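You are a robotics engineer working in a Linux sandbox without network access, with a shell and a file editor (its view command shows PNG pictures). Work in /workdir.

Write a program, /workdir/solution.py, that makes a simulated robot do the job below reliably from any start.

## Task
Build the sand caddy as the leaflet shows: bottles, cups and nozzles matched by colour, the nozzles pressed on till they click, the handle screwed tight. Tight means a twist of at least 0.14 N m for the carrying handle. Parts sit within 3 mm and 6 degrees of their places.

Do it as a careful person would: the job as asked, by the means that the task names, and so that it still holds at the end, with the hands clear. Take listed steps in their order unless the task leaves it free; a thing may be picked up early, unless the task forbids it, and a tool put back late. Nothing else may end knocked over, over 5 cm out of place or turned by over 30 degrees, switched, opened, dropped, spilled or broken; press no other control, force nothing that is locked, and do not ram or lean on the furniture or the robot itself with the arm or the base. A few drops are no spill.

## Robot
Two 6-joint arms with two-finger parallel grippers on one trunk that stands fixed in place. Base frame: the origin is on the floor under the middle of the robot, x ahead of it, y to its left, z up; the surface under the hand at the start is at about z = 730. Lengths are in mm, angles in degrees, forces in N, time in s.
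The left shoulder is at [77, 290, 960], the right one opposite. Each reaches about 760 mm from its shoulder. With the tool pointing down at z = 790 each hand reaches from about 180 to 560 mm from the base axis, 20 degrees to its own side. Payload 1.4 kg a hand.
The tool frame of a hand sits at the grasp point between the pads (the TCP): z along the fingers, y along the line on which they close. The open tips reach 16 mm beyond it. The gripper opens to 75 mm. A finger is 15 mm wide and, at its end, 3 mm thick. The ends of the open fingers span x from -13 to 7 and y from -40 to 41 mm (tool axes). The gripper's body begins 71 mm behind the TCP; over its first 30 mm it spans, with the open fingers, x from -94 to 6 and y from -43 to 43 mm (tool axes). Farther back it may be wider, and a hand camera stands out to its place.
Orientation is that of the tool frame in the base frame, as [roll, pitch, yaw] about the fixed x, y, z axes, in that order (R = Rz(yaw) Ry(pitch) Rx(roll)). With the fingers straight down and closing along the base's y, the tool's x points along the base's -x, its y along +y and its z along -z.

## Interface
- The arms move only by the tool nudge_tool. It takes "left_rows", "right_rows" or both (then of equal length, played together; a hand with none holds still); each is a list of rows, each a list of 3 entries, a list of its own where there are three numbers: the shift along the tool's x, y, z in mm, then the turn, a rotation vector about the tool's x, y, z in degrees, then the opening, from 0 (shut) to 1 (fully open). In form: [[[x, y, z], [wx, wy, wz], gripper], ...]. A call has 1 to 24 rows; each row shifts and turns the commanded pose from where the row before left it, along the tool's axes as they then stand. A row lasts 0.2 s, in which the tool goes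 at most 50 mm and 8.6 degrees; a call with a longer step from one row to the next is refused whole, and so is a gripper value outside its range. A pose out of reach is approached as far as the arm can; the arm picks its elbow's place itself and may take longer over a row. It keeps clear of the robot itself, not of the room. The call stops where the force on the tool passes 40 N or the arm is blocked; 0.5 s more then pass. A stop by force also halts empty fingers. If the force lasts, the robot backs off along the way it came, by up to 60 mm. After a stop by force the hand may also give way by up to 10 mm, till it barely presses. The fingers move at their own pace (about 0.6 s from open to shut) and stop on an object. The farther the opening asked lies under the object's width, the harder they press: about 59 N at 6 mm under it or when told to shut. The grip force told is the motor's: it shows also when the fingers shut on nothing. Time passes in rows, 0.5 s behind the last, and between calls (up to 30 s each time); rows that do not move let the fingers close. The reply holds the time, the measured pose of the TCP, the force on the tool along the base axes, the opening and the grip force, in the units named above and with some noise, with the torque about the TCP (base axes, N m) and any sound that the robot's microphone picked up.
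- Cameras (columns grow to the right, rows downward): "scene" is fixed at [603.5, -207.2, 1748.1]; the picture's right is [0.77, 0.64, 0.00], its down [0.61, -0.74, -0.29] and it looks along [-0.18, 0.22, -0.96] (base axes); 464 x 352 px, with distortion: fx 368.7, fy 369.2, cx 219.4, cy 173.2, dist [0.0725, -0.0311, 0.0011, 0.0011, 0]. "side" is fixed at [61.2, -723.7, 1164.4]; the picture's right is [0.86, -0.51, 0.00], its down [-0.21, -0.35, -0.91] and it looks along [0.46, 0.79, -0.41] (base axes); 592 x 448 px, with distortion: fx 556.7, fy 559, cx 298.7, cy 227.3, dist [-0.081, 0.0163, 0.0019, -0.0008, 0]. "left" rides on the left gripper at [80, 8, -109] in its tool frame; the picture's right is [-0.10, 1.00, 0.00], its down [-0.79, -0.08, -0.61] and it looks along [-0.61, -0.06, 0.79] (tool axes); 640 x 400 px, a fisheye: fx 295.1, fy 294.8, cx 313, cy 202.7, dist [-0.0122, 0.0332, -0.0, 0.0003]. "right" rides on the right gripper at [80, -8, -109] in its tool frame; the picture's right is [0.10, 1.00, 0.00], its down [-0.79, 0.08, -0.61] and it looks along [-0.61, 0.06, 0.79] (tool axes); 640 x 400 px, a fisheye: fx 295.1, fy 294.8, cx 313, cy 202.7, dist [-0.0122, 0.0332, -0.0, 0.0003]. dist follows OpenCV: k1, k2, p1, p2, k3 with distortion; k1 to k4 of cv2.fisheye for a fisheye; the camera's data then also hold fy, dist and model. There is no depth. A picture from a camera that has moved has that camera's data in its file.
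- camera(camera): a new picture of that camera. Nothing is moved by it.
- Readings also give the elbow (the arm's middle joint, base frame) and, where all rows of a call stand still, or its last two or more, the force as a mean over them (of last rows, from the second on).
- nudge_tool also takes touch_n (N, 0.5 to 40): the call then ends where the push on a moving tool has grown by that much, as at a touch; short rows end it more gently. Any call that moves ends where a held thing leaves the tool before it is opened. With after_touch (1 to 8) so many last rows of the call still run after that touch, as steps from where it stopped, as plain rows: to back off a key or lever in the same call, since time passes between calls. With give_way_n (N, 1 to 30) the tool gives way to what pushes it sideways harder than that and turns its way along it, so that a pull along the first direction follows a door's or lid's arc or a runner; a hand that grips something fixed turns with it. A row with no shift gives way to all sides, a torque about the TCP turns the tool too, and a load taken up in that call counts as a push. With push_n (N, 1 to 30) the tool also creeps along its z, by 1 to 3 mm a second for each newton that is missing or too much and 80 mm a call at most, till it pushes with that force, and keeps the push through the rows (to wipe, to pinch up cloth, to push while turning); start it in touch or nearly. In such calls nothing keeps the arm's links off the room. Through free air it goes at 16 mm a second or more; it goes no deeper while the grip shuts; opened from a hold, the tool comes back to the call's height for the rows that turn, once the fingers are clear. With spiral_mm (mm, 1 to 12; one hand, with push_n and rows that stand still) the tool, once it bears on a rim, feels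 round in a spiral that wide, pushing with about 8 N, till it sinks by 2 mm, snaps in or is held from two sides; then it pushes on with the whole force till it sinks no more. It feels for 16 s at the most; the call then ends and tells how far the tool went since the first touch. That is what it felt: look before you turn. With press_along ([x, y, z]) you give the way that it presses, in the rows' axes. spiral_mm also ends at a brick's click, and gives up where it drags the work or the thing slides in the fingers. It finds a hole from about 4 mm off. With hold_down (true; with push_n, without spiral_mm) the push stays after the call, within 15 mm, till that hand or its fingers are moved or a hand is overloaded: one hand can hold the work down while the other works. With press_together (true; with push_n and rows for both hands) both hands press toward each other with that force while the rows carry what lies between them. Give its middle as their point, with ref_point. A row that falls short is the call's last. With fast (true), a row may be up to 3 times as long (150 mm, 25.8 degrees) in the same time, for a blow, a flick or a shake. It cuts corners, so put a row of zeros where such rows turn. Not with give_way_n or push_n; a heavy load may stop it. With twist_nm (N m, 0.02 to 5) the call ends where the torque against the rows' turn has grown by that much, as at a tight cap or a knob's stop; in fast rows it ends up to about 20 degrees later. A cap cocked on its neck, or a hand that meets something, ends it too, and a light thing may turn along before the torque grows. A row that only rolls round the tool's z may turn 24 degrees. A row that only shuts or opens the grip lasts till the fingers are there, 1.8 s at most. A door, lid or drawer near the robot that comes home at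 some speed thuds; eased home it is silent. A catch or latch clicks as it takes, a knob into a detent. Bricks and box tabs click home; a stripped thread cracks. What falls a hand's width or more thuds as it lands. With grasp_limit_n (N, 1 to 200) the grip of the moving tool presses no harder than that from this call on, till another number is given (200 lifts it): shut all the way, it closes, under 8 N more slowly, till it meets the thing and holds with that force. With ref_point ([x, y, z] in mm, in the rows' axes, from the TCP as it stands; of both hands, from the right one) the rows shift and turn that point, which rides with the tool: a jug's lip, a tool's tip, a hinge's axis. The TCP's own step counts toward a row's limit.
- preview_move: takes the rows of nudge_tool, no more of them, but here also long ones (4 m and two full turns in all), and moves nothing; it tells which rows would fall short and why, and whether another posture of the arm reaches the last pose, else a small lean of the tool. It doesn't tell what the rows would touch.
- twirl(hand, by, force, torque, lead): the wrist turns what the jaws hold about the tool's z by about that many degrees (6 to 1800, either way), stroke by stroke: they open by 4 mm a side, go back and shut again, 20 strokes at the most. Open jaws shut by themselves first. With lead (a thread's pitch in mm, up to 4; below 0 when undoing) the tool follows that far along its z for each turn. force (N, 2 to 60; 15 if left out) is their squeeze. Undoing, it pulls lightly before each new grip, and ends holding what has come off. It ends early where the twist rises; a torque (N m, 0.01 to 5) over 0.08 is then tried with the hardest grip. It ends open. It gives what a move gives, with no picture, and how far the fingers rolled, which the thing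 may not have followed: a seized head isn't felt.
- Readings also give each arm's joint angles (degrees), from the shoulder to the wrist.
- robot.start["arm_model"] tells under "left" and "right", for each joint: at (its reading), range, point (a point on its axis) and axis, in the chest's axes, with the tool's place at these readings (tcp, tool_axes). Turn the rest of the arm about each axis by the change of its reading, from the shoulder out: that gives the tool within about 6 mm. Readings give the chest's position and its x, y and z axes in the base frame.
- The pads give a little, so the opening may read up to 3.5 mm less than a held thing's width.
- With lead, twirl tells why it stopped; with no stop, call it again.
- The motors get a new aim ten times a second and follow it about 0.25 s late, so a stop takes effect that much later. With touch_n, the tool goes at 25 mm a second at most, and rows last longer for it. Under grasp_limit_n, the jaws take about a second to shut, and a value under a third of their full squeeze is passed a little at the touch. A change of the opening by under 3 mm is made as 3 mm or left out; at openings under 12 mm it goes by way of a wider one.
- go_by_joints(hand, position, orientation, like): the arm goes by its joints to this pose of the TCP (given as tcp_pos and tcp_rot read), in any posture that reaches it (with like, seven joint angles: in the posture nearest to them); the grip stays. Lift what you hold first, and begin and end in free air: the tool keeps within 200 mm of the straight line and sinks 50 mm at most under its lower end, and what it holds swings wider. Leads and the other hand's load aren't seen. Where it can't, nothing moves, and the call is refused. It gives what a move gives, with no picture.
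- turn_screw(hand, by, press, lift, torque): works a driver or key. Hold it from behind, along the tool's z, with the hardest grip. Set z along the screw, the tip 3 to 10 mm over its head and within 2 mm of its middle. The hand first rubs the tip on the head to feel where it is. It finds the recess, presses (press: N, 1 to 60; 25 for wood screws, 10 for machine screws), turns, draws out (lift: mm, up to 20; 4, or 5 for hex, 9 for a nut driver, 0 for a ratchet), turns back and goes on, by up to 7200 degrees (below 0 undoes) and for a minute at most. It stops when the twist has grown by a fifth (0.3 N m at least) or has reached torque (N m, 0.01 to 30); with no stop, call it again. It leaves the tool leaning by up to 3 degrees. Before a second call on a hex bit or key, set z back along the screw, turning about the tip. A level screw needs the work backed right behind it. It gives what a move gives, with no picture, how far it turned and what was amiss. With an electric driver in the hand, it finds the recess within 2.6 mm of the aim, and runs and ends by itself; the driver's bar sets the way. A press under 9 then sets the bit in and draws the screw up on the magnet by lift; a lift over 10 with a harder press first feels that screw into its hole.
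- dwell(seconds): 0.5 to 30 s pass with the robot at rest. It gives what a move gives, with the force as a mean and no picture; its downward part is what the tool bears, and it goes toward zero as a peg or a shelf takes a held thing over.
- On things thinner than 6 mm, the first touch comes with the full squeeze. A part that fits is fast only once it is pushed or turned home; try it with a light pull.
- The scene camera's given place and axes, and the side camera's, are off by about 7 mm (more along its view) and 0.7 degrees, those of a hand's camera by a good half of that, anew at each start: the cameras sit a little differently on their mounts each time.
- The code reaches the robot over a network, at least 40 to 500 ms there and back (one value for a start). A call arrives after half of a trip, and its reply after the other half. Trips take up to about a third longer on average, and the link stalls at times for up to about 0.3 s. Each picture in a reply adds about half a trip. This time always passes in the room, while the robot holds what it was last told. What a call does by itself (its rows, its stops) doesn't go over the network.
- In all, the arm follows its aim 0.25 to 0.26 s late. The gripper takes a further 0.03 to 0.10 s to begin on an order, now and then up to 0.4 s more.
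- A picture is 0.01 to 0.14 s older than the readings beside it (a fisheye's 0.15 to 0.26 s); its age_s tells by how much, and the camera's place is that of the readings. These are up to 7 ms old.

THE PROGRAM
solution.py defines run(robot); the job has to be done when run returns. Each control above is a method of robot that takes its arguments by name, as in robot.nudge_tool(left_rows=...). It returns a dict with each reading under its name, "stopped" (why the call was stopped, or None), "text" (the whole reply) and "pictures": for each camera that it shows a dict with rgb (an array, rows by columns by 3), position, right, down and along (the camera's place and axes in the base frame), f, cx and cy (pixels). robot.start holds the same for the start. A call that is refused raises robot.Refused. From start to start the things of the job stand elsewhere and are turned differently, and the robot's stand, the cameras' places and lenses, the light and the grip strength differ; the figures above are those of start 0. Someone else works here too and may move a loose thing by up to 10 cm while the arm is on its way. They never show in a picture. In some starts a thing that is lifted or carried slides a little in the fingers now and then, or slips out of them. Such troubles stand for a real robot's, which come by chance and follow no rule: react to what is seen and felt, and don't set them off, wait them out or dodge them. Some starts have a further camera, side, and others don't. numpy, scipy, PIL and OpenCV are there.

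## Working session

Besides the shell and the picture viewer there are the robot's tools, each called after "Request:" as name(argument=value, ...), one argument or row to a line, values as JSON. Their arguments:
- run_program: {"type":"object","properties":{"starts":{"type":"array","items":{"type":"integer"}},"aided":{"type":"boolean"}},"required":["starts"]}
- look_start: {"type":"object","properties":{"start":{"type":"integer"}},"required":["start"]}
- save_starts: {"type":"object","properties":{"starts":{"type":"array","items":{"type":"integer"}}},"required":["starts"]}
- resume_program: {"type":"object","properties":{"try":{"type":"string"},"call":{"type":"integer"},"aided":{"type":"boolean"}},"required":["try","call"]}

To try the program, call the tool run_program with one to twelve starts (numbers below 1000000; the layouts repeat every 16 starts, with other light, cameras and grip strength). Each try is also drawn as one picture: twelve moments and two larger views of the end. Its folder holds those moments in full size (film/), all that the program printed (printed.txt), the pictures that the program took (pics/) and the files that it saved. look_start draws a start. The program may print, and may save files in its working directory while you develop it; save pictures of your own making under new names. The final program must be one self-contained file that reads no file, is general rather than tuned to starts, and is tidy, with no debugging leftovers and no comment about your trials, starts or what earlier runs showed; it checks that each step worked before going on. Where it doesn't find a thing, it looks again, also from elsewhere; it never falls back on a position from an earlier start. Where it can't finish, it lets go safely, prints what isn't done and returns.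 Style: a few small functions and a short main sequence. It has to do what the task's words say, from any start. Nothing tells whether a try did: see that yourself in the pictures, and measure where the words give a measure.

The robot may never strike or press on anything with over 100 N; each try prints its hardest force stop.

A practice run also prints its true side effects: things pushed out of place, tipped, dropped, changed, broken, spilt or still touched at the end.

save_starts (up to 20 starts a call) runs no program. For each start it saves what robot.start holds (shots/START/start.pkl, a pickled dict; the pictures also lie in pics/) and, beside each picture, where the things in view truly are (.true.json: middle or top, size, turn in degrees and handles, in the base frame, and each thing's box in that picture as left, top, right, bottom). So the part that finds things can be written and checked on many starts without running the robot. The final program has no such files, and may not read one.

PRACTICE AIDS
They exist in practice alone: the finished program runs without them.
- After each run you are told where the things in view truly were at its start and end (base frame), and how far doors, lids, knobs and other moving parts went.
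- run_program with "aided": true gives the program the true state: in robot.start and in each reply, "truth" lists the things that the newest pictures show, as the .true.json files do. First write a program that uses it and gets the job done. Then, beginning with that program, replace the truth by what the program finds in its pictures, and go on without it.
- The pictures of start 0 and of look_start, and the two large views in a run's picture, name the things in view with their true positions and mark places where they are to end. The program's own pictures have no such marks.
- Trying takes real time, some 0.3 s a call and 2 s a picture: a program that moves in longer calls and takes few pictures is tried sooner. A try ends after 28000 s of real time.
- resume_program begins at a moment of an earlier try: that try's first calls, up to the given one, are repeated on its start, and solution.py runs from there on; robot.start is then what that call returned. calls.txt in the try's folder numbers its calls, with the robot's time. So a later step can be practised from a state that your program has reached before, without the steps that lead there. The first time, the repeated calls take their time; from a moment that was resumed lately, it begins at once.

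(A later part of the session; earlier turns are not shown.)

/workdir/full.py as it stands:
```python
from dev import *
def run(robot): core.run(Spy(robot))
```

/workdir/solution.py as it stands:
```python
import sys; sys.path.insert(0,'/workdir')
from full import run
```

View /workdir/runs/021_start1/film.png

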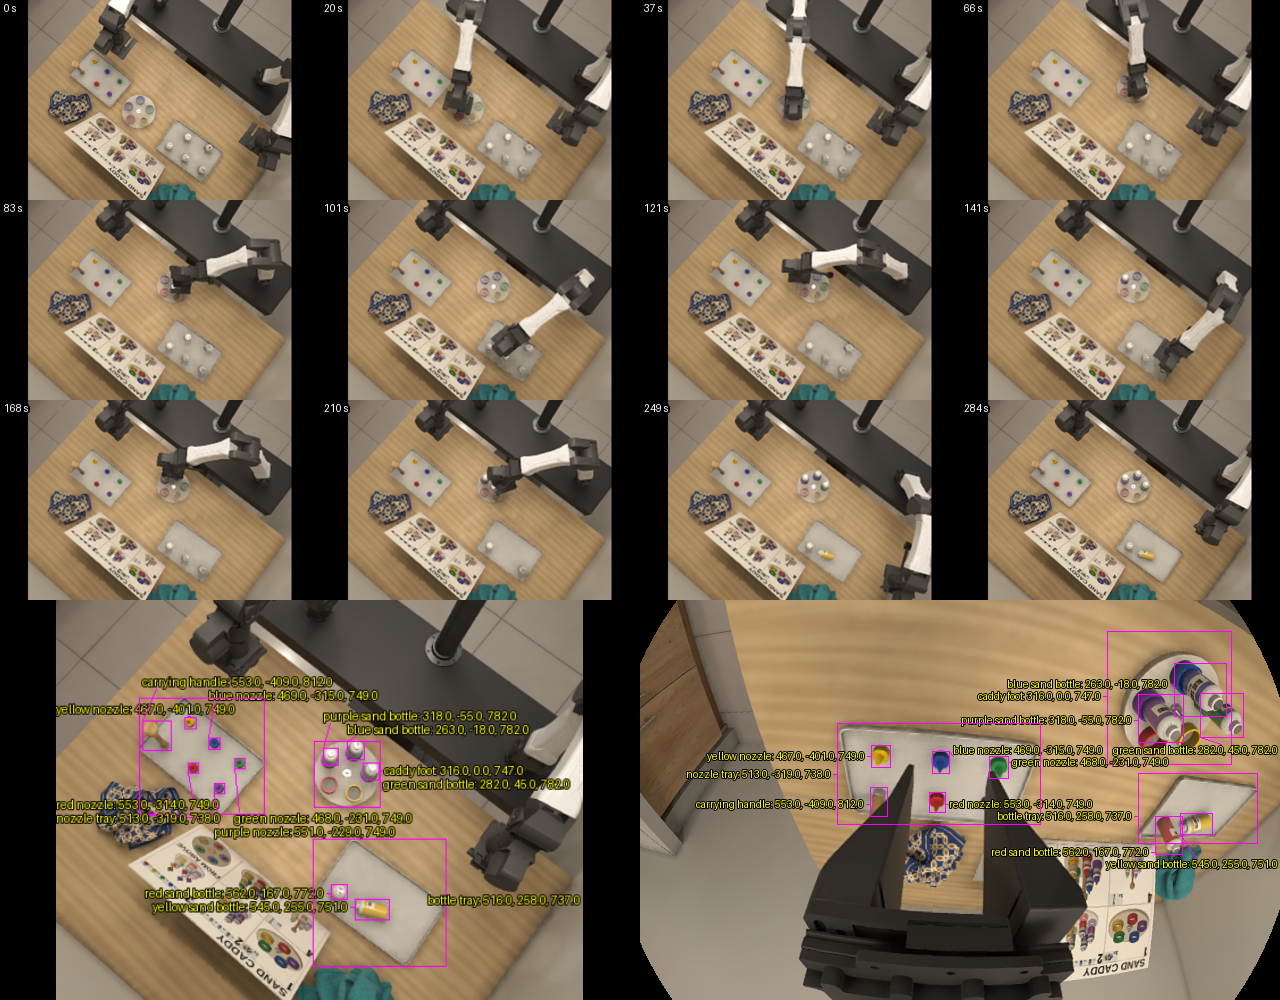

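```bash
cd /workdir && grep -n '' runs/021_start1/dev.txt | sed -n '1,75p' | cut -c1-230; echo ...; grep -A22 'PLACED green bottle' runs/021_start1/dev.txt | cut -c1-230
```

```text
1:   glide call 2 t 2.4 to [ 300.   -330.14  970.  ] miss [ 0.05 -0.6   0.4 ] dq [-0.   -0.46  0.31 -0.37  0.21  0.04]
2:   glide call 4 t 5.0 to [300.   329.86 970.  ] miss [-0.9  -0.85  0.8 ] dq [ 0.08 -0.39  0.16  0.05 -0.1   0.15]
3:   glide call 5 t 7.8 to [406.02  46.81 960.  ] miss [-0.06  0.96  4.  ] dq [-0.04 -0.53 -0.06  0.18  0.12 -0.08]
4:   fit 1 call 6 foot:0.97/364 moved [-9.47  4.67  0.9 ] pass [-0.01  0.   -0.  ] 0.1s
5:   glide call 7 t 10.9 to [300.   329.86 970.  ] miss [-0.09  0.19 -0.16] dq [ 0.02  0.01  0.03 -0.02  0.08 -0.05]
6:   glide call 8 t 13.5 to [ 458.92 -107.85  960.  ] miss [0.31 0.86 2.4 ] dq [ 0.1  -0.35  0.05 -0.2   0.02 -0.1 ]
7:   fit 2 call 9 foot:0.97/420 moved [ 1.16 -0.68  1.09] pass [0. 0. 0.] 0.1s
8:   glide call 10 t 16.8 to [ 508.85 -111.77  860.  ] miss [ 0.55 -0.7   0.01] dq [-0.08 -0.23  0.42 -0.41  0.05 -0.01]
9:   fit 3 call 11 foot:0.96/568 moved [] pass [-0.05 -0.   -0.17] 0.1s
10:   glide call 12 t 19.7 to [505.76 -85.28 820.  ] miss [0.08 0.33 0.44] dq [ 0.03 -0.2   0.36 -0.47  0.01  0.03]
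11:   fit 4 call 13 foot:0.03/640 moved [] pass [-0.02 -0.02 -0.02] 0.1s
12:   glide call 14 t 22.8 to [ 458.92 -107.85  960.  ] miss [-0.23  0.05 -0.34] dq [ 0.12  0.28 -0.4   0.35  0.24 -0.13]
13:   fit 5 call 15 foot:0.97/441 moved [-0.35 -0.08  0.08] pass [ 0.   -0.    0.02] 0.1s
14:   glide call 16 t 25.7 to [417.11 -31.75 860.  ] miss [0.38 1.54 2.66] dq [ 0.17 -0.53  0.33 -0.47  0.19  0.19]
15:   fit 6 call 17 foot:0.96/573 moved [] pass [-0.25  0.13  0.22] 0.1s
16:   glide call 18 t 28.8 to [403.02 -71.44 930.  ] miss [-0.73 -0.98  0.9 ] dq [-0.07 -0.08 -0.05  0.33 -0.04  0.01]
17:   fit 7 call 19 foot:0.96/450 moved [] pass [-0.31  0.04  0.11] 0.1s
18:   !! 20 preview_move None ['every row is in reach']
19:   glide call 21 t 31.2 to [458.46 -34.49 790.59] miss [-1.04 -0.01 -1.51] dq [-0.05  0.04  0.3  -0.23 -0.32  0.07]
20:   fit 8 call 22 foot:0.94/671 moved [-1.87  0.76 -0.24] pass [-0.06 -0.2   0.03] 0.1s
21:   glide call 23 t 33.0 to [456.72 -33.45 760.59] miss [ 0.72 -2.46 -0.16] dq [-0.2   0.14 -0.25  0.45  0.22 -0.18]
22:   glide call 24 t 33.9 to [456.72 -33.45 760.59] miss [ 0.71 -1.96 -0.08] dq [-0.16  0.18 -0.35  0.49  0.19 -0.17]
23:   glide call 25 t 34.9 to [456.72 -33.45 760.59] miss [ 0.49 -1.62  0.22] dq [-0.11  0.06 -0.19  0.35  0.18 -0.18]
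24:   glide call 26 t 35.9 to [456.72 -33.45 760.59] miss [ 0.37 -1.5   0.22] dq [-0.1   0.05 -0.17  0.34  0.18 -0.14]
25:   glide call 27 t 36.8 to [456.72 -33.45 760.59] miss [ 0.22 -1.27  0.21] dq [-0.09  0.05 -0.16  0.33  0.11 -0.13]
26:   !! 29 preview_move None ['every row is in reach']
27:   !! 30 preview_move None ['every row is in reach']
28:   !! 31 preview_move None ['every row is in reach']
29:   !! 32 nudge_tool stopped in row 5 (right hand): the held thing left the tool; the commanded pose is now the measured one ['stopped in row 5 (right hand): the held thing left the tool; the commanded pose is now the measured o
30:   !! 34 preview_move None ['every row is in reach']
31:   !! 35 preview_move None ['every row is in reach']
32:   !! 36 preview_move None ['every row is in reach']
33:   glide call 39 t 48.7 to [410.95 -24.88 825.57] miss [-12.95  -7.37 -46.94] dq [-0.03  5.26  2.05 -2.97 -1.21  0.07]
34:   glide call 40 t 51.1 to [353.08 -70.06 960.  ] miss [-2.21 -0.49 -3.78] dq [ 0.17 -0.05  0.94 -0.46  0.05  0.1 ]
35:   fit 9 call 41 foot:0.96/453 moved [-1.16 -1.06  0.18] pass [ 0.04 -0.    0.27] 0.1s
36:   !! 42 preview_move None ['every row is in reach']
37:   glide call 43 t 53.9 to [370.69 -36.46 790.59] miss [-1.29 -0.55 -1.63] dq [-0.04  0.02  0.4  -0.32 -0.27 -0.01]
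38:   fit 10 call 44 foot:0.93/732 moved [-1.13 -0.67 -0.1 ] pass [-0.13 -0.08 -0.2 ] 0.1s
39:   glide call 45 t 55.6 to [369.39 -36.65 760.59] miss [-1.2  -0.33 -0.19] dq [ 0.02 -0.11  0.26 -0.07 -0.19 -0.12]
40:   !! 47 preview_move None ['every row is in reach']
41:   !! 48 preview_move None ['every row is in reach']
42:   !! 49 preview_move None ['every row is in reach']
43:   !! 51 preview_move None ['every row is in reach']
44:   !! 52 preview_move None ['every row is in reach']
45:   !! 53 preview_move None ['every row is in reach']
46:   !! 55 preview_move None ['every row is in reach']
47:   !! 56 preview_move None ['every row is in reach']
48:   !! 57 preview_move None ['every row is in reach']
49:   !! 59 preview_move None ['every row is in reach']
50:   !! 60 preview_move None ['every row is in reach']
51:   !! 61 preview_move None ['every row is in reach']
52:   !! 63 preview_move None ['every row is in reach']
53:   !! 64 preview_move None ['every row is in reach']
54:   !! 65 preview_move None ['every row is in reach']
55:   !! 67 preview_move None ['every row is in reach']
56:   !! 68 preview_move None ['every row is in reach']
57:   !! 69 preview_move None ['every row is in reach']
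58:   glide call 72 t 69.3 to [313.23 -18.31 822.51] miss [-1.64  0.92 -0.74] dq [ 0.09  0.26 -0.25  0.32 -0.43 -0.01]
59:   glide call 73 t 71.5 to [265.48 -72.96 960.  ] miss [-0.15 -1.63 -0.61] dq [-0.27 -0.02  0.17  0.15 -0.18 -0.01]
60:   fit 11 call 74 foot:0.98/426 moved [-0.38 -0.08  0.17] pass [ 0.01 -0.    0.04] 0.1s
61:   glide call 75 t 74.7 to [ 300.   -330.14  970.  ] miss [-2.35 -0.18 -1.89] dq [ 0.02 -0.36  0.74 -0.23  0.19  0.16]
62:   glide call 76 t 77.5 to [270.59  46.03 960.  ] miss [ 2.29  0.26 -3.9 ] dq [-0.36  1.09 -0.39  0.12 -0.11 -0.37]
63:   fit 12 call 77 foot:0.95/434 moved [-0.55  0.67 -0.28] pass [ 0.01 -0.    0.05] 0.1s
64:   glide call 78 t 80.6 to [278.81  -3.37 860.  ] miss [ 0.49  1.37 -4.76] dq [-0.28  0.74  0.11 -0.28 -0.21 -0.13]
65:   fit 13 call 79 foot:0.96/578 moved [] pass [-0.02 -0.01 -0.06] 0.1s
66:   glide call 80 t 83.2 to [303.78   6.   820.  ] miss [-0.17  2.46 -4.19] dq [-0.45  0.76 -0.17  0.33 -0.54 -0.22]
67:   fit 14 call 81 foot:0.94/657 moved [] pass [-0.1   0.02  0.14] 0.1s
68:   glide call 82 t 86.1 to [317.62  28.8  860.  ] miss [ 0.93  0.86 -3.32] dq [-0.42  1.08 -0.74  0.65 -0.53 -0.34]
69:   fit 15 call 83 foot:0.97/572 moved [] pass [-0.06  0.01 -0.12] 0.1s
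70:   glide call 84 t 88.9 to [276.68  38.68 930.  ] miss [ 3.42 -1.21 -0.07] dq [-0.48  0.6  -0.77  0.1  -0.35 -0.32]
71:   fit 16 call 85 foot:0.96/463 moved [] pass [0.14 0.12 0.  ] 0.1s
72:   glide call 86 t 92.1 to [300.   329.86 970.  ] miss [ 0.02  1.83 -2.56] dq [-0.03  0.78 -0.04  0.01  0.53 -0.18]
73:   glide call 87 t 94.3 to [461.57 308.35 955.  ] miss [ 2.49  1.39 -0.35] dq [-0.16  0.94 -1.35  0.66  0.09  0.05]
74:   fit 17 call 88 purple bottle:0.62/92 moved [  5.7  -11.33  -0.12] pass [ 0.01  0.02 -0.01] 0.1s
75:   fit 18 call 88 blue bottle:0.29/89 moved [1.45 6.13 0.2 ] pass [ 0.   -0.01  0.01] 0.1s
...
PLACED green bottle call 189 t 209.8 ([282.0, 45.0, 782.0], -110.0, 0, [744.0, 821.0]) base ([316.0, 0.0, 747.0], 74.0, 0, [730.0, 764.0])
SAVED before_yellow_bottle call 189 t 209.8
   !! 190 preview_move None ['every row is in reach']
   glide call 191 t 213.9 to [561.38 339.12 841.67] miss [-0.34  2.38 -6.55] dq [-0.2   1.28 -0.87  0.4   0.17 -0.34]
   fit 49 call 192 yellow bottle:0.68/148 moved [-1.18  0.59 -0.  ] pass [-0.04 -0.04  0.01] 0.1s
   glide call 193 t 215.7 to [560.2  339.71 790.67] miss [ 0.5   0.91 -2.96] dq [-0.05  0.98 -1.17  0.72  0.11 -0.19]
   glide call 194 t 216.7 to [560.2  339.71 790.67] miss [ 0.61  0.44 -2.46] dq [-0.05  0.86 -1.06  0.64 -0.02 -0.08]
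   glide call 195 t 217.6 to [560.2  339.71 790.67] miss [ 1.93  0.57 -1.53] dq [-0.05  0.8  -1.16  0.5  -0.02 -0.06]
   glide call 196 t 218.6 to [560.2  339.71 790.67] miss [ 1.76  0.55 -1.83] dq [-0.05  0.78 -1.04  0.4  -0.02 -0.06]
   glide call 197 t 219.6 to [560.2  339.71 790.67] miss [ 1.53  0.52 -2.21] dq [-0.05  0.86 -1.11  0.49 -0.02 -0.05]
   glide call 199 t 221.9 to [561.31 339.94 812.53] miss [-1.8  -0.09 -6.92] dq [-0.01  1.5  -1.21  1.01 -0.   -0.01]
   !! 200 preview_move None ['every row is in reach']
   !! 201 nudge_tool stopped in row 6 (left hand): the held thing left the tool; the commanded pose is now the measured one ['stopped in row 6 (left hand): the held thing left the tool; the commanded pose is now the measured one']
   glide call 202 t 224.9 to [354.3   30.13 883.86] miss [142.17 215.05  -6.2 ] dq [-37.08  11.17 -15.83   6.71  -0.63  -4.35]
PRINT Trying again: the left hand was stopped on its way
   glide call 203 t 226.7 to [461.57 308.35 955.  ] miss [-1.12  0.35 -2.58] dq [-0.11  0.44 -0.03  0.28 -0.11 -0.01]
   fit 50 call 204 yellow bottle:0.22/89 moved [11.09  1.28  0.37] pass [ 0.01 -0.    0.01] 0.1s
   fit 51 call 204 yellow bottle:0.09/77 moved [-6.84  4.61 -0.31] pass [-0.01 -0.01 -0.01] 0.1s
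   fit 52 call 204 red bottle:0.78/85 moved [ 1.28 -1.54  0.12] pass [0.06 0.1  0.07] 0.1s
   glide call 205 t 229.3 to [252.03 321.3  955.  ] miss [-3.07  0.65 -1.08] dq [ 0.05 -0.29  0.49  0.18  0.4  -0.15]
   fit 53 call 206 yellow bottle:0.00/27 moved [ 1.92  8.85 -0.  ] pass [ 0.   -0.01 -0.  ] 0.1s
   fit 54 call 206 yellow bottle:0.15/46 moved [3.09 7.1  0.04] pass [ 0.   -0.01  0.  ] 0.1s
   fit 55 call 206 red bottle:0.81/77 moved [-1.3  -0.36 -0.1 ] pass [-0.06  0.01 -0.06] 0.1s
```

```bash
cd /workdir && for s in 1 2 3; do echo start $s; grep 'LOWER\|PLACED' runs/021_start$s/dev.txt | cut -c1-135; done; sed -n '37,41p' runs/021_start1/calls.txt
```

```text
start 1
LOWER purple bottle call 112 aim [-0.   5.  17.4] at [-2.46  5.29 17.82] sunk -1.57 lean 0.5 F [-0.3 -0.2  7.7]
LOWER purple bottle call 119 aim [ 0.   0.  17.4] at [-0.53 -0.15 15.08] sunk 2.07 lean 0.2 F [-0.2 -1.   1.7]
PLACED purple bottle call 123 t 134.3 ([318.0, -55.0, 782.0], -103.0, 0, [744.0, 821.0]) base ([316.0, 0.0, 747.0], 74.0, 0, [730.0, 76
LOWER blue bottle call 145 aim [-0.   5.  17.4] at [-1.53  5.16 17.74] sunk -1.38 lean 0.3 F [-0.3 -0.3  6.9]
LOWER blue bottle call 152 aim [ 0.   0.  17.4] at [-1.01  1.26 13.3 ] sunk 4.07 lean 0.1 F [0.7 0.8 0.2]
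PLACED blue bottle call 156 t 172.2 ([263.0, -18.0, 782.0], 16.0, 0, [744.0, 821.0]) base ([316.0, 0.0, 747.0], 74.0, 0, [730.0, 764.0]
LOWER green bottle call 178 aim [-0.   5.  17.4] at [-3.26  6.04 18.91] sunk -2.64 lean 1.0 F [ 0.5 -1.8  7.5]
LOWER green bottle call 185 aim [ 0.   0.  17.4] at [-2.35  1.45 13.73] sunk 3.68 lean 0.4 F [-0.1 -0.6 -0.1]
PLACED green bottle call 189 t 209.8 ([282.0, 45.0, 782.0], -110.0, 0, [744.0, 821.0]) base ([316.0, 0.0, 747.0], 74.0, 0, [730.0, 764.
start 2
LOWER purple bottle call 83 aim [-0.   5.  17.4] at [ 2.51  3.61 17.54] sunk -1.05 lean 0.7 F [-0.1  0.5  6.1]
LOWER purple bottle call 90 aim [ 0.   0.  17.4] at [-0.98  1.15 10.18] sunk 7.19 lean 0.2 F [ 1.4 -0.7  0.2]
PLACED purple bottle call 94 t 113.8 ([312.0, 122.0, 782.0], -111.0, 0, [744.0, 821.0]) base ([316.0, 66.0, 747.0], -105.0, 0, [730.0, 
LOWER blue bottle call 111 aim [-0.   5.  17.4] at [-0.45  4.72 18.13] sunk -1.77 lean 0.2 F [ 0.8 -0.7  6.9]
LOWER blue bottle call 116 aim [ 0.   0.  17.4] at [-1.03 -1.71 10.59] sunk 6.77 lean 0.2 F [ 0.9 -0.1  0.3]
PLACED blue bottle call 120 t 145.3 ([367.0, 86.0, 782.0], -120.0, 0, [744.0, 821.0]) base ([316.0, 66.0, 747.0], -105.0, 0, [730.0, 76
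LOWER green bottle call 139 aim [ 0.   5.  17.4] at [ 1.14  5.53 18.33] sunk -1.99 lean 0.4 F [ 0.4 -1.8  7.1]
LOWER green bottle call 146 aim [ 0.   0.  17.4] at [ 0.31 -0.5  12.18] sunk 5.25 lean 0.2 F [ 0.6 -0.7 -0.2]
PLACED green bottle call 150 t 183.0 ([351.0, 23.0, 782.0], -168.0, 0, [744.0, 821.0]) base ([316.0, 66.0, 747.0], -105.0, 0, [730.0, 7
LOWER yellow bottle call 168 aim [-0.   5.  17.4] at [ 1.97  6.16 18.52] sunk -2.43 lean 0.5 F [ 0.  -1.   8.7]
LOWER yellow bottle call 175 aim [ 0.   0.  17.4] at [-0.38 -0.   11.77] sunk 5.58 lean 0.1 F [0.5 0.4 0.3]
PLACED yellow bottle call 179 t 221.4 ([285.0, 20.0, 782.0], -162.0, 0, [744.0, 821.0]) base ([316.0, 66.0, 747.0], -105.0, 0, [730.0, 
LOWER red bottle call 198 aim [-0.   5.  17.4] at [ 0.26  6.49 18.86] sunk -2.63 lean 0.5 F [0.3 1.  7.8]
LOWER red bottle call 205 aim [ 0.   0.  17.4] at [ 1.34 -2.46  8.8 ] sunk 8.56 lean 0.6 F [ 0.8 -1.3  0.3]
PLACED red bottle call 209 t 261.8 ([261.0, 81.0, 782.0], 69.0, 0, [744.0, 821.0]) base ([316.0, 66.0, 747.0], -105.0, 0, [730.0, 764.0
LOWER purple nozzle call 230 aim [0.  5.  8.8] at [-0.37  5.43  7.53] sunk 0.28 lean 0.4 F [0.9 1.9 6.6]
LOWER purple nozzle call 237 aim [0.  0.  8.8] at [-1.35 -0.14  6.2 ] sunk 2.12 lean 0.4 F [0.6 1.5 3.2]
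PLACED purple nozzle call 244 t 310.1 ([312.0, 121.0, 827.0], -60.0, 0, [812.0, 843.0]) base ([312.0, 121.0, 782.0], -111.0, 0, [744.0,
LOWER blue nozzle call 263 aim [0.  5.  8.8] at [-0.58  5.3   7.34] sunk 1.05 lean 0.2 F [-0.4 -1.3  2.7]
LOWER blue nozzle call 270 aim [0.  0.  8.8] at [-0.61 -0.57  6.44] sunk 1.76 lean 0.0 F [1.1 2.7 4. ]
PLACED blue nozzle call 277 t 349.7 ([368.0, 86.0, 827.0], -62.0, 0, [812.0, 843.0]) base ([368.0, 86.0, 782.0], -120.0, 0, [744.0, 821
LOWER green nozzle call 295 aim [-0.   5.   8.8] at [-1.84  3.66  7.43] sunk 0.53 lean 0.1 F [0.8 1.8 5.6]
LOWER green nozzle call 302 aim [0.  0.  8.8] at [-1.89  0.08  6.12] sunk 2.26 lean 0.2 F [0.9 1.2 2.8]
PLACED green nozzle call 309 t 387.2 ([350.0, 22.0, 827.0], -77.0, 0, [812.0, 843.0]) base ([350.0, 22.0, 782.0], -169.0, 0, [744.0, 82
LOWER yellow nozzle call 328 aim [0.  5.  8.8] at [-0.61  6.35  7.22] sunk 0.40 lean 0.3 F [-0.1  0.1  7.9]
LOWER yellow nozzle call 333 aim [0.  0.  8.8] at [-1.94 -0.44  7.85] sunk -0.11 lean 0.1 F [-0.3  0.1  7.1]
LOWER yellow nozzle call 337 aim [0.  0.  8.8] at [ 0.82 -0.23  7.84] sunk 0.19 lean 0.1 F [-0.3 -0.6  5.1]
LOWER yellow nozzle call 342 aim [1.3 0.  8.8] at [-1.69  1.1   6.05] sunk 2.21 lean 0.7 F [ 0.1 -0.3  3.6]
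PLACED yellow nozzle call 349 t 438.0 ([285.0, 19.0, 827.0], -27.0, 0, [812.0, 843.0]) base ([285.0, 19.0, 782.0], -162.0, 0, [744.0, 8
LOWER red nozzle call 368 aim [0.  5.  8.8] at [-0.74  5.62  7.99] sunk 0.33 lean 0.3 F [-1.   0.7  3.2]
LOWER red nozzle call 373 aim [0.  0.  8.8] at [-0.33 -0.4   6.01] sunk 2.12 lean 0.2 F [-0.1  2.3  4.5]
PLACED red nozzle call 380 t 476.1 ([262.0, 81.0, 827.0], -68.0, 0, [812.0, 843.0]) base ([262.0, 81.0, 782.0], 69.0, 0, [744.0, 821.0]
LOWER handle call 400 aim [ 0.  5. 14.] at [-1.63  5.76 12.08] sunk 0.88 lean 0.3 F [2.1 2.3 6.9]
LOWER handle call 407 aim [ 0.  0. 14.] at [-0.88  0.46  8.81] sunk 4.98 lean 0.2 F [0.7 1.  1.4]
PLACED handle call 487 t 664.8 ([316.0, 66.0, 829.0], -44.0, 0, [750.0, 907.0]) base ([316.0, 66.0, 747.0], -105.0, 0, [730.0, 764.0])
start 3
LOWER purple bottle call 90 aim [ 0.   5.  17.4] at [ 0.16  4.8  18.  ] sunk -1.45 lean 0.2 F [-0.5  0.   5.7]
LOWER purple bottle call 97 aim [ 0.   0.  17.4] at [-1.47  0.44 10.49] sunk 6.88 lean 0.6 F [-0.6  0.3  0.2]
PLACED purple bottle call 101 t 114.7 ([302.0, 75.0, 782.0], -106.0, 0, [744.0, 821.0]) base ([321.0, 21.0, 747.0], -88.0, 0, [730.0, 7
LOWER blue bottle call 120 aim [ 0.   5.  17.4] at [ 1.07  6.08 18.39] sunk -1.89 lean 0.3 F [0.5 0.9 6. ]
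LOWER blue bottle call 127 aim [ 0.   0.  17.4] at [-1.6  -0.66  9.55] sunk 7.82 lean 0.3 F [-0.2 -0.5  0.2]
PLACED blue bottle call 131 t 150.0 ([365.0, 57.0, 782.0], 103.0, 0, [744.0, 821.0]) base ([321.0, 21.0, 747.0], -88.0, 0, [730.0, 764.
LOWER green bottle call 151 aim [-0.   5.  17.4] at [ 0.26  5.58 18.26] sunk -1.63 lean 0.6 F [0.5 0.5 5.1]
LOWER green bottle call 158 aim [ 0.   0.  17.4] at [-0.52 -0.51 12.41] sunk 4.76 lean 0.1 F [ 1.2 -1.3  1.5]
PLACED green bottle call 162 t 187.2 ([367.0, -9.0, 782.0], -139.0, 0, [744.0, 821.0]) base ([321.0, 21.0, 747.0], -88.0, 0, [730.0, 76
LOWER yellow bottle call 181 aim [ 0.   5.  17.4] at [ 1.43  5.15 17.89] sunk -1.33 lean 0.5 F [-1.1  0.2  5.6]
LOWER yellow bottle call 188 aim [ 0.   0.  17.4] at [-3.49 -0.74 16.37] sunk 0.28 lean 0.4 F [ 1.  -0.2  5. ]
LOWER yellow bottle call 193 aim [ 0.   0.  17.4] at [-0.92 -0.16 13.63] sunk 3.76 lean 0.2 F [0.  0.  0.1]
PLACED yellow bottle call 197 t 231.4 ([305.0, -32.0, 782.0], -133.0, 0, [744.0, 821.0]) base ([321.0, 21.0, 747.0], -88.0, 0, [730.0, 
LOWER red bottle call 216 aim [ 0.   5.  17.4] at [-0.66  3.02 17.6 ] sunk -1.21 lean 0.1 F [0.3 0.1 6.7]
LOWER red bottle call 221 aim [ 0.   0.  17.4] at [ 0.43 -1.9  11.03] sunk 6.35 lean 0.2 F [ 0.1 -0.2  0.1]
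PLACED red bottle call 225 t 267.3 ([265.0, 20.0, 782.0], 93.0, 0, [744.0, 821.0]) base ([321.0, 21.0, 747.0], -88.0, 0, [730.0, 764.0]
LOWER purple nozzle call 247 aim [0.  5.  8.8] at [-0.06  5.41  8.02] sunk 0.09 lean 0.2 F [0.8 0.5 4.6]
LOWER purple nozzle call 251 aim [0.  0.  8.8] at [-0.18 -0.82  7.83] sunk -0.05 lean 0.0 F [0.6 1.3 6.8]
LOWER purple nozzle call 255 aim [0.  0.  8.8] at [-0.02 -0.41  8.03] sunk -0.04 lean 0.1 F [ 0.2 -0.4  5.4]
LOWER purple nozzle call 262 aim [1.3 0.  8.8] at [1.78 0.32 8.14] sunk 0.13 lean 0.2 F [0.7 1.2 3.5]
LOWER purple nozzle call 269 aim [-1.3 -0.   8.8] at [-1.28 -0.24  7.74] sunk 0.22 lean 0.1 F [-0.6  0.   5.6]
LOWER purple nozzle call 276 aim [0.  1.3 8.8] at [-0.85  3.16  7.2 ] sunk 1.30 lean 0.1 F [0.4 0.1 2. ]
LOWER purple nozzle call 283 aim [-0.  -1.3  8.8] at [-1.34 -2.19  8.43] sunk -0.18 lean 0.1 F [0.1 0.3 3.7]
LOWER purple nozzle call 296 aim [-0.   5.   8.8] at [0.22 5.01 8.36] sunk -0.12 lean 0.4 F [2.3 3.1 3.7]
LOWER purple nozzle call 301 aim [0.  0.  8.8] at [-0.6  -0.14  5.35] sunk 2.79 lean 0.2 F [1.2 0.  4.4]
PLACED purple nozzle call 308 t 369.3 ([302.0, 74.0, 827.0], -52.0, 0, [812.0, 843.0]) base ([302.0, 74.0, 782.0], -106.0, 0, [744.0, 8
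LOWER blue nozzle call 326 aim [0.  5.  8.8] at [-0.48  5.03  7.75] sunk 0.13 lean 0.1 F [-1.9 -0.7  6.1]
LOWER blue nozzle call 333 aim [0.  0.  8.8] at [0.07 0.02 8.28] sunk -0.12 lean 0.1 F [1.6 0.4 4.3]
LOWER blue nozzle call 340 aim [0.  0.  8.8] at [-0.12  0.54  8.24] sunk -0.33 lean 0.0 F [0.7 0.7 5.9]
LOWER blue nozzle call 347 aim [1.3 0.  8.8] at [-0.21 -0.11  8.49] sunk -0.20 lean 0.2 F [-0.4 -0.4  3.4]
LOWER blue nozzle call 353 aim [-1.3 -0.   8.8] at [-1.83 -0.62  8.27] sunk -0.22 lean 0.1 F [0.3 1.  5. ]
LOWER blue nozzle call 359 aim [0.  1.3 8.8] at [-0.24  1.48  5.06] sunk 2.77 lean 0.2 F [0.4 0.5 6.5]
PLACED blue nozzle call 365 t 437.2 ([366.0, 56.0, 827.0], -74.0, 0, [812.0, 843.0]) base ([366.0, 56.0, 782.0], 103.0, 0, [744.0, 821.
LOWER green nozzle call 381 aim [-0.   5.   8.8] at [0.34 5.55 7.88] sunk -0.14 lean 0.4 F [ 0.1 -1.4  7.1]
LOWER green nozzle call 388 aim [0.  0.  8.8] at [-1.54 -0.23  7.81] sunk 0.39 lean 0.1 F [0.8 0.2 4. ]
LOWER green nozzle call 395 aim [0.  0.  8.8] at [-0.29 -0.49  7.66] sunk 0.69 lean 0.2 F [-0.1 -0.1  3. ]
LOWER green nozzle call 402 aim [1.3 0.  8.8] at [-0.68  0.51  5.86] sunk 2.53 lean 0.4 F [-0.4  0.3  2.7]
PLACED green nozzle call 409 t 488.7 ([367.0, -10.0, 827.0], -70.0, 0, [812.0, 843.0]) base ([367.0, -10.0, 782.0], -139.0, 0, [744.0, 
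LOWER yellow nozzle call 427 aim [0.  5.  8.8] at [-0.2   4.88  7.18] sunk 0.75 lean 0.1 F [-1.4 -0.1  5.8]
LOWER yellow nozzle call 431 aim [0.  0.  8.8] at [-2.28 -0.3   6.47] sunk 1.91 lean 0.3 F [ 0.  -0.3  2.8]
PLACED yellow nozzle call 437 t 522.9 ([305.0, -33.0, 828.0], -43.0, 0, [812.0, 844.0]) base ([305.0, -33.0, 782.0], -133.0, 0, [744.0,
LOWER red nozzle call 455 aim [0.  5.  8.8] at [-1.2   5.17  7.33] sunk 0.82 lean 0.1 F [-0.5 -1.2  4.3]
LOWER red nozzle call 459 aim [0.  0.  8.8] at [-0.83 -0.06  5.43] sunk 2.63 lean 0.1 F [-0.6 -0.4  4.9]
PLACED red nozzle call 466 t 559.2 ([265.0, 20.0, 828.0], -86.0, 1, [812.0, 844.0]) base ([265.0, 20.0, 782.0], 92.0, 0, [744.0, 821.0]
LOWER handle call 485 aim [ 0.  5. 14.] at [-0.66  6.27 11.78] sunk 1.44 lean 0.3 F [1.4 0.6 5.2]
LOWER handle call 492 aim [ 0.  0. 14.] at [-2.07 -0.57 13.24] sunk -0.19 lean 0.3 F [1.7 1.3 6.3]
LOWER handle call 497 aim [ 0.  0. 14.] at [-0.21 -0.52 13.2 ] sunk 0.03 lean 0.1 F [ 0.4 -0.3  5.1]
LOWER handle call 504 aim [ 1.3 -0.  14. ] at [-0.26  0.98  9.78] sunk 4.19 lean 0.3 F [0.  0.3 0.2]
PLACED handle call 586 t 773.2 ([321.0, 21.0, 829.0], -39.0, 0, [750.0, 907.0]) base ([321.0, 21.0, 747.0], -88.0, 0, [730.0, 764.0])
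37 41.6 s go_by_joints
38 47.4 s nudge_tool
39 48.7 s nudge_tool
40 51.1 s nudge_tool
41 51.3 s camera
```

```bash
cd /workdir && grep SWING runs/021_start2/dev.txt | cut -c1-150; grep SWING runs/021_start3/dev.txt | tail -12 | cut -c1-150; cat mont.py; python3 mont.py /tmp/m.jpg runs/021_start1/fit/004.jpg runs/021_start1/fit/014.jpg 2>&1 | tail -1
```

```text
SWING 90 call 410 miss [-1.68 -0.59 -4.01] F [-0.6 -0.3  0.5] T [-0.01  0.02 -0.02] open 51.5 0.2
SWING 45 call 417 miss [-0.91 -1.13  0.7 ] F [0.2 0.4 0.4] T [-0.01  0.09  0.03] open 33.0 15.8
SWING 0 call 418 miss [-0.83 -1.47  0.38] F [0. 0. 1.] T [0.01 0.09 0.04] open 33.0 16.2
SWING -45 call 419 miss [-1.53 -1.58  0.1 ] F [-1.3 -1.5  1.1] T [0.29 0.07 0.06] open 33.0 16.4
SWING -90 call 420 miss [-1.9  -1.41  0.16] F [0.6 1.6 2.1] T [ 0.19 -0.1   0.02] open 33.0 15.7
SWING 90 call 423 miss [-2.79 -2.17 -2.09] F [-0.5  0.4 -0.9] T [ 0.01 -0.03 -0.03] open 52.2 0.1
SWING 45 call 429 miss [-1.51 -1.03  0.81] F [-2.2 -2.3  1.3] T [0.04 0.06 0.04] open 33.0 16.2
SWING 0 call 430 miss [-1.32 -1.28  0.56] F [-1.  -1.4 -0.1] T [0.11 0.18 0.04] open 33.0 15.9
SWING -45 call 431 miss [-1.64 -1.19  0.35] F [-2.  -3.  -0.2] T [0.26 0.05 0.04] open 33.0 16.4
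SWING -90 call 432 miss [-1.6  -1.7   0.35] F [1.  0.8 0.6] T [-0.01  0.05  0.04] open 33.0 16.5
SWING 90 call 435 miss [-1.8  -1.06 -1.34] F [1.2 2.4 0.1] T [ 0.   -0.02 -0.01] open 52.2 0.0
SWING 45 call 442 miss [-0.53 -1.7   2.92] F [-1.7 -1.1  0.9] T [-0.05  0.09  0.09] open 33.0 16.5
SWING 0 call 443 miss [-1.03 -1.76  2.52] F [-2.6 -4.5  0.6] T [0.14 0.   0.09] open 33.0 16.0
SWING -45 call 444 miss [-1.76 -1.48  2.4 ] F [-1.8 -2.4  0.9] T [0.27 0.1  0.08] open 33.0 15.9
SWING -90 call 445 miss [-1.81 -1.69  2.13] F [-1.8 -0.6  1.5] T [0.13 0.03 0.06] open 33.0 16.0
SWING 90 call 448 miss [-2.53 -2.37 -3.27] F [-0.1  0.2 -0.6] T [0.01 0.   0.  ] open 52.2 0.2
SWING 45 call 455 miss [-0.51 -1.22  0.69] F [-1.9 -1.7  0.4] T [0.03 0.1  0.07] open 33.0 15.8
SWING 0 call 456 miss [-0.62 -1.48  0.26] F [-1.5 -0.9  0.4] T [ 0.04 -0.01  0.02] open 33.0 16.3
SWING -45 call 457 miss [-1.24 -1.48  0.19] F [-0.8 -0.6  0.3] T [0.27 0.06 0.1 ] open 33.0 16.4
SWING -90 call 458 miss [-1.4  -1.71 -0.22] F [-2.1 -1.3 -0.7] T [ 0.21 -0.09  0.04] open 33.0 16.0
SWING 90 call 461 miss [-2.19 -2.96 -3.17] F [ 0.7  0.7 -0.3] T [ 0.03  0.01 -0.06] open 52.2 0.2
SWING 45 call 468 miss [-1.01 -1.71  1.8 ] F [-1.1 -0.5 -0.7] T [-0.01  0.16  0.1 ] open 33.0 15.8
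SWING 0 call 469 miss [-1.23 -1.87  1.77] F [ 0.  -0.5  0.5] T [-0.03  0.03  0.01] open 33.0 15.6
SWING -45 call 470 miss [-1.84 -1.66  1.6 ] F [-1.  -0.2  2. ] T [0.2  0.04 0.05] open 33.0 16.0
SWING -90 call 471 miss [-2.2  -1.59  1.08] F [-3.9 -4.3  1.3] T [ 0.27 -0.17  0.06] open 33.0 16.2
SWING 90 call 474 miss [-1.68 -2.47 -3.87] F [ 1.   0.6 -0.4] T [ 0.01 -0.01  0.  ] open 52.2 0.1
SWING 45 call 480 miss [-1.1  -0.45  0.01] F [-1.7 -3.1 -0.1] T [-0.05  0.12  0.04] open 33.0 16.4
SWING 0 call 481 miss [-1.61 -0.5   0.12] F [-1.5 -1.4  0. ] T [0.08 0.13 0.06] open 33.0 16.2
SWING -45 call 482 miss [-0.64 -1.58 -0.17] F [-0.9 -2.5  1.3] T [0.28 0.06 0.03] open 33.0 15.9
SWING -90 call 483 miss [-0.82 -2.31 -0.43] F [ 0.  -0.4 -0.5] T [ 0.11 -0.05  0.24] open 33.0 16.8
SWING -98 call 484 miss [-0.62 -2.32 -0.16] F [ 0.3  1.2 -0.1] T [ 0.09 -0.02  0.28] open 33.3 17.0
SWING 0 call 560 miss [-2.15 -1.63  1.7 ] F [-2.3 -1.2  0.2] T [0.09 0.06 0.02] open 33.2 16.1
SWING -45 call 561 miss [-2.56 -0.67  1.43] F [-2.9 -1.7  1.1] T [0.2  0.06 0.06] open 33.2 15.7
SWING -90 call 562 miss [-2.27  0.05  0.91] F [-1.9 -0.3  1.4] T [ 0.16 -0.07  0.01] open 33.2 16.1
SWING 90 call 565 miss [-1.93 -2.41 -3.88] F [ 0.7 -0.1 -0.4] T [ 0.02  0.01 -0.02] open 52.1 0.0
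SWING 45 call 570 miss [-1.5  -0.47  2.92] F [1.6 1.8 1.8] T [0.03 0.14 0.01] open 33.2 15.7
SWING 0 call 571 miss [-1.25 -1.22  2.63] F [0.3 0.7 2.5] T [-0.08 -0.04  0.07] open 33.2 16.3
SWING -45 call 572 miss [-1.43 -1.35  2.3 ] F [-1.4 -1.2  1.6] T [ 0.04 -0.01  0.  ] open 33.2 15.4
SWING -90 call 573 miss [-1.8  -0.82  1.6 ] F [-2.2 -1.   1.9] T [0.08 0.03 0.19] open 33.2 16.3
SWING 90 call 576 miss [-0.98 -1.84 -7.24] F [-0.3 -1.4 -1. ] T [ 0.04 -0.02 -0.01] open 52.1 0.1
SWING 45 call 581 miss [-1.44  1.71  3.66] F [-0.2  1.3  1.3] T [-0.04  0.06  0.21] open 33.2 16.2
SWING 0 call 582 miss [0.07 0.79 2.68] F [-2.9 -2.   0.7] T [0.01 0.03 0.22] open 33.2 16.9
SWING -8 call 583 miss [0.5  0.82 2.25] F [-2.2 -1.   2. ] T [0.03 0.02 0.19] open 33.2 16.2
import sys
from PIL import Image, ImageDraw
def mont(out,files,cols=2,scale=1.0,crop=None):
    ims=[Image.open(f).convert('RGB') for f in files]
    if crop: ims=[i.crop(crop) for i in ims]
    ims=[i.resize((int(i.width*scale),int(i.height*scale)),Image.LANCZOS) for i in ims]
    w=max(i.width for i in ims);h=max(i.height for i in ims)
    M=Image.new('RGB',(w*cols,h*((len(ims)+cols-1)//cols)))
    for k,(im,f) in enumerate(zip(ims,files)):
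        ImageDraw.Draw(im).text((3,3),f.split('/')[-1][:-4],fill=(255,0,255))
        M.paste(im,((k%cols)*w,(k//cols)*h))
    M.save(out)
if __name__=='__main__':
    import argparse
    a=argparse.ArgumentParser();a.add_argument('files',nargs='+');a.add_argument('-o',default='pics/m.png');a.add_argument('-c',type=int,default=2);a.add_argument('-s',type=float,default=1);a.add_argument('-r',default=None)
    a=a.parse_args(); mont(a.o,a.files,a.c,a.s,tuple(map(int,a.r.split(','))) if a.r else None)
FileNotFoundError: [Errno 2] No such file or directory: '/tmp/m.jpg'
```

```bash
cd /workdir && python3 mont.py runs/021_start1/fit/004.jpg runs/021_start1/fit/014.jpg -s 0.6; sed -n '28,40p' runs/021_start1/calls.txt; ls runs/021_start1
```

```text
28 38.0 s nudge_tool
29 38.1 s preview_move
30 38.1 s preview_move
31 38.2 s preview_move
32 39.9 s nudge_tool
33 40.7 s go_by_joints
34 40.7 s preview_move
35 40.8 s preview_move
36 40.9 s preview_move
37 41.6 s go_by_joints
38 47.4 s nudge_tool
39 48.7 s nudge_tool
40 51.1 s nudge_tool
before_blue_bottle.pkl
before_green_bottle.pkl
before_purple_bottle.pkl
before_yellow_bottle.pkl
calls.txt
dev.txt
film
film.png
fit
obs
pics
printed.txt
solution.py
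```

View /workdir/pics/m.png

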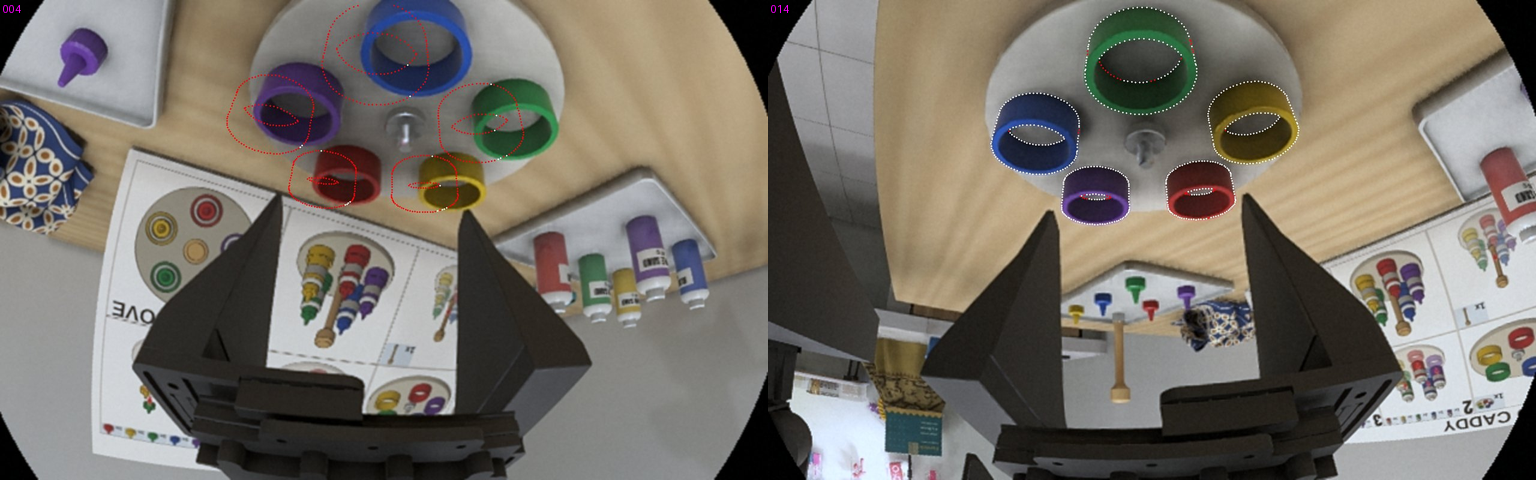

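```bash
cd /workdir && cat > peek.py <<'E'
import cv2,numpy as np
def run(robot):
    s=robot.start
    print({k:v for k,v in s.items() if k.startswith(('right_','left_open','t')) and k not in('text','truth')})
    for c in ('right','scene'):
        r=robot.camera(camera=c); cv2.imwrite(f'peek_{c}.png',np.asarray(r['pictures'][c]['rgb'])[...,::-1])
    print([(t['name'],t['centre'],t['tilt']) for t in r['truth'] if 'foot' in t['name']])
E
echo "import sys; sys.path.insert(0,'/workdir')
from peek import run" > solution.py
```

```text
(no output)
```

Request:
resume_program(
  try="021_start1",
  call=28,
  aided=true,
)

```text
start 1: the program ran to its end; ended at 38 s after 2 calls; force stops 0; side effects: caddy foot is still touched; picture: runs/022_start1/film.png
truly, at the start (base frame, mm): caddy foot middle [526.0, -56.0, 747.0], turned 85.0 degrees; red sand bottle middle [562.0, 167.0, 772.0], turned -137.0 degrees; yellow sand bottle middle [551.0, 354.0, 772.0], turned -62.0 degrees; green sand bottle middle [558.0, 261.0, 772.0], turned -87.0 degrees; blue sand bottle middle [453.0, 319.0, 772.0], turned 74.0 degrees; purple sand bottle middle [475.0, 210.0, 772.0], turned -62.0 degrees; red nozzle middle [553.0, -314.0, 749.0], turned -90.0 degrees; yellow nozzle middle [467.0, -401.0, 749.0], turned -90.0 degrees; green nozzle middle [468.0, -231.0, 749.0], turned -90.0 degrees; blue nozzle middle [469.0, -315.0, 749.0], turned -90.0 degrees; purple nozzle middle [551.0, -229.0, 749.0], turned -90.0 degrees; carrying handle middle [553.0, -409.0, 812.0], turned -90.0 degrees; nozzle tray middle [513.0, -319.0, 738.0], turned -90.0 degrees; bottle tray middle [516.0, 258.0, 737.0], turned -87.0 degrees
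truly, at the end (base frame, mm): caddy foot middle [454.0, -16.0, 747.0], turned 83.0 degrees; red sand bottle middle [562.0, 167.0, 772.0], turned -137.0 degrees; yellow sand bottle middle [551.0, 354.0, 772.0], turned -62.0 degrees; green sand bottle middle [558.0, 261.0, 772.0], turned -87.0 degrees; blue sand bottle middle [453.0, 319.0, 772.0], turned 74.0 degrees; purple sand bottle middle [475.0, 210.0, 772.0], turned -62.0 degrees; red nozzle middle [553.0, -314.0, 749.0], turned -90.0 degrees; yellow nozzle middle [467.0, -401.0, 749.0], turned -90.0 degrees; green nozzle middle [468.0, -231.0, 749.0], turned -90.0 degrees; blue nozzle middle [469.0, -315.0, 749.0], turned -90.0 degrees; purple nozzle middle [551.0, -229.0, 749.0], turned -90.0 degrees; carrying handle middle [553.0, -409.0, 812.0], turned -90.0 degrees; bottle tray middle [516.0, 258.0, 737.0], turned -87.0 degrees; caddy leaflet middle [746.0, 4.0, 863.0], turned -90.0 degrees; nozzle tray middle [513.0, -319.0, 738.0], turned -90.0 degrees; batik mat middle [730.0, -342.0, 754.0], its own corners [[811.0, -301.0, 731.0], [729.0, -440.0, 733.0], [788.0, -390.0, 754.0], [672.0, -274.0, 731.0]], 22% lying open
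{'t': 38.0, 'left_opening': 75.0, 'right_tcp_pos': [448.1, -12.7, 762.8], 'right_tcp_rot': [177.8, 14.5, -148.8], 'right_wrist_force': [1.1, -0.3, 1.5], 'right_mean force': [2.11, -0.21, 1.24], 'right_torque': [0.05, 0.07, 0.03], 'right_opening': 21.4, 'right_grasp_force': 57.1, 'right_joint angles': [35.7, 54.8, 0.0, 73.7, 36.8, 88.9, 4.3], 'right_elbow': [251.2, -162.0, 1112.0]}
[('caddy foot', [454.0, -16.0, 747.0], 0)]
```

Request:
resume_program(
  try="021_start1",
  call=33,
  aided=true,
)

```text
start 1: the program ran to its end; ended at 41 s after 2 calls; force stops 0; side effects: none; picture: runs/023_start1/film.png
truly, at the start (base frame, mm): caddy foot middle [526.0, -56.0, 747.0], turned 85.0 degrees; red sand bottle middle [562.0, 167.0, 772.0], turned -137.0 degrees; yellow sand bottle middle [551.0, 354.0, 772.0], turned -62.0 degrees; green sand bottle middle [558.0, 261.0, 772.0], turned -87.0 degrees; blue sand bottle middle [453.0, 319.0, 772.0], turned 74.0 degrees; purple sand bottle middle [475.0, 210.0, 772.0], turned -62.0 degrees; red nozzle middle [553.0, -314.0, 749.0], turned -90.0 degrees; yellow nozzle middle [467.0, -401.0, 749.0], turned -90.0 degrees; green nozzle middle [468.0, -231.0, 749.0], turned -90.0 degrees; blue nozzle middle [469.0, -315.0, 749.0], turned -90.0 degrees; purple nozzle middle [551.0, -229.0, 749.0], turned -90.0 degrees; carrying handle middle [553.0, -409.0, 812.0], turned -90.0 degrees; nozzle tray middle [513.0, -319.0, 738.0], turned -90.0 degrees; bottle tray middle [516.0, 258.0, 737.0], turned -87.0 degrees
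truly, at the end (base frame, mm): caddy foot middle [453.0, -15.0, 747.0], turned 83.0 degrees; red sand bottle middle [562.0, 167.0, 772.0], turned -137.0 degrees; yellow sand bottle middle [551.0, 354.0, 772.0], turned -62.0 degrees; green sand bottle middle [558.0, 261.0, 772.0], turned -87.0 degrees; blue sand bottle middle [453.0, 319.0, 772.0], turned 74.0 degrees; purple sand bottle middle [475.0, 210.0, 772.0], turned -62.0 degrees; red nozzle middle [553.0, -314.0, 749.0], turned -90.0 degrees; yellow nozzle middle [467.0, -401.0, 749.0], turned -90.0 degrees; green nozzle middle [468.0, -231.0, 749.0], turned -90.0 degrees; blue nozzle middle [469.0, -315.0, 749.0], turned -90.0 degrees; purple nozzle middle [551.0, -229.0, 749.0], turned -90.0 degrees; carrying handle middle [553.0, -409.0, 812.0], turned -90.0 degrees; bottle tray middle [516.0, 258.0, 737.0], turned -87.0 degrees; nozzle tray middle [513.0, -319.0, 738.0], turned -90.0 degrees; caddy leaflet middle [746.0, 4.0, 863.0], turned -90.0 degrees
{'t': 40.7, 'left_opening': 75.0, 'right_tcp_pos': [402.7, -3.2, 766.9], 'right_tcp_rot': [179.6, 18.1, -148.4], 'right_wrist_force': [0.1, -0.3, 0.2], 'right_torque': [-0.04, -0.04, 0.01], 'right_opening': 0.0, 'right_grasp_force': 44.1, 'right_joint angles': [41.0, 45.5, 0.0, 90.8, 25.8, 92.5, 8.9], 'right_elbow': [217.0, -162.9, 1145.1]}
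[('caddy foot', [453.0, -15.0, 747.0], 0)]
```

Request:
resume_program(
  try="021_start1",
  call=39,
  aided=true,
)

```text
start 1: the program ran to its end; ended at 49 s after 2 calls; force stops 0; side effects: caddy foot is still touched; picture: runs/024_start1/film.png
truly, at the start (base frame, mm): caddy foot middle [526.0, -56.0, 747.0], turned 85.0 degrees; red sand bottle middle [562.0, 167.0, 772.0], turned -137.0 degrees; yellow sand bottle middle [551.0, 354.0, 772.0], turned -62.0 degrees; green sand bottle middle [558.0, 261.0, 772.0], turned -87.0 degrees; blue sand bottle middle [453.0, 319.0, 772.0], turned 74.0 degrees; purple sand bottle middle [475.0, 210.0, 772.0], turned -62.0 degrees; red nozzle middle [553.0, -314.0, 749.0], turned -90.0 degrees; yellow nozzle middle [467.0, -401.0, 749.0], turned -90.0 degrees; green nozzle middle [468.0, -231.0, 749.0], turned -90.0 degrees; blue nozzle middle [469.0, -315.0, 749.0], turned -90.0 degrees; purple nozzle middle [551.0, -229.0, 749.0], turned -90.0 degrees; carrying handle middle [553.0, -409.0, 812.0], turned -90.0 degrees; nozzle tray middle [513.0, -319.0, 738.0], turned -90.0 degrees; bottle tray middle [516.0, 258.0, 737.0], turned -87.0 degrees
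truly, at the end (base frame, mm): caddy foot middle [438.0, -22.0, 754.0], turned 83.0 degrees; red sand bottle middle [562.0, 167.0, 772.0], turned -137.0 degrees; yellow sand bottle middle [551.0, 354.0, 772.0], turned -62.0 degrees; green sand bottle middle [558.0, 261.0, 772.0], turned -87.0 degrees; blue sand bottle middle [453.0, 319.0, 772.0], turned 74.0 degrees; purple sand bottle middle [475.0, 210.0, 772.0], turned -62.0 degrees; red nozzle middle [553.0, -314.0, 749.0], turned -90.0 degrees; yellow nozzle middle [467.0, -401.0, 749.0], turned -90.0 degrees; green nozzle middle [468.0, -231.0, 749.0], turned -90.0 degrees; blue nozzle middle [469.0, -315.0, 749.0], turned -90.0 degrees; purple nozzle middle [551.0, -229.0, 749.0], turned -90.0 degrees; carrying handle middle [553.0, -409.0, 812.0], turned -90.0 degrees; bottle tray middle [516.0, 258.0, 737.0], turned -87.0 degrees; nozzle tray middle [513.0, -319.0, 738.0], turned -90.0 degrees; caddy leaflet middle [746.0, 4.0, 863.0], turned -90.0 degrees
{'t': 48.7, 'left_opening': 75.0, 'right_tcp_pos': [391.6, -13.8, 780.5], 'right_tcp_rot': [179.9, 13.6, -148.6], 'right_wrist_force': [2.2, 0.6, -15.9], 'right_mean force': [3.45, 1.33, -16.39], 'right_torque': [0.24, 0.11, 0.02], 'right_opening': 7.1, 'right_grasp_force': 0.0, 'right_joint angles': [40.6, 44.5, 0.0, 88.7, 33.4, 92.0, 9.0], 'right_elbow': [215.2, -167.0, 1148.0]}
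[('caddy foot', [438.0, -22.0, 754.0], 5)]
```

```bash
cd /workdir && python3 mont.py runs/02[234]_start1/peek_right.png runs/02[234]_start1/peek_scene.png -c 3 -s 0.9
```

```text
(no output)
```

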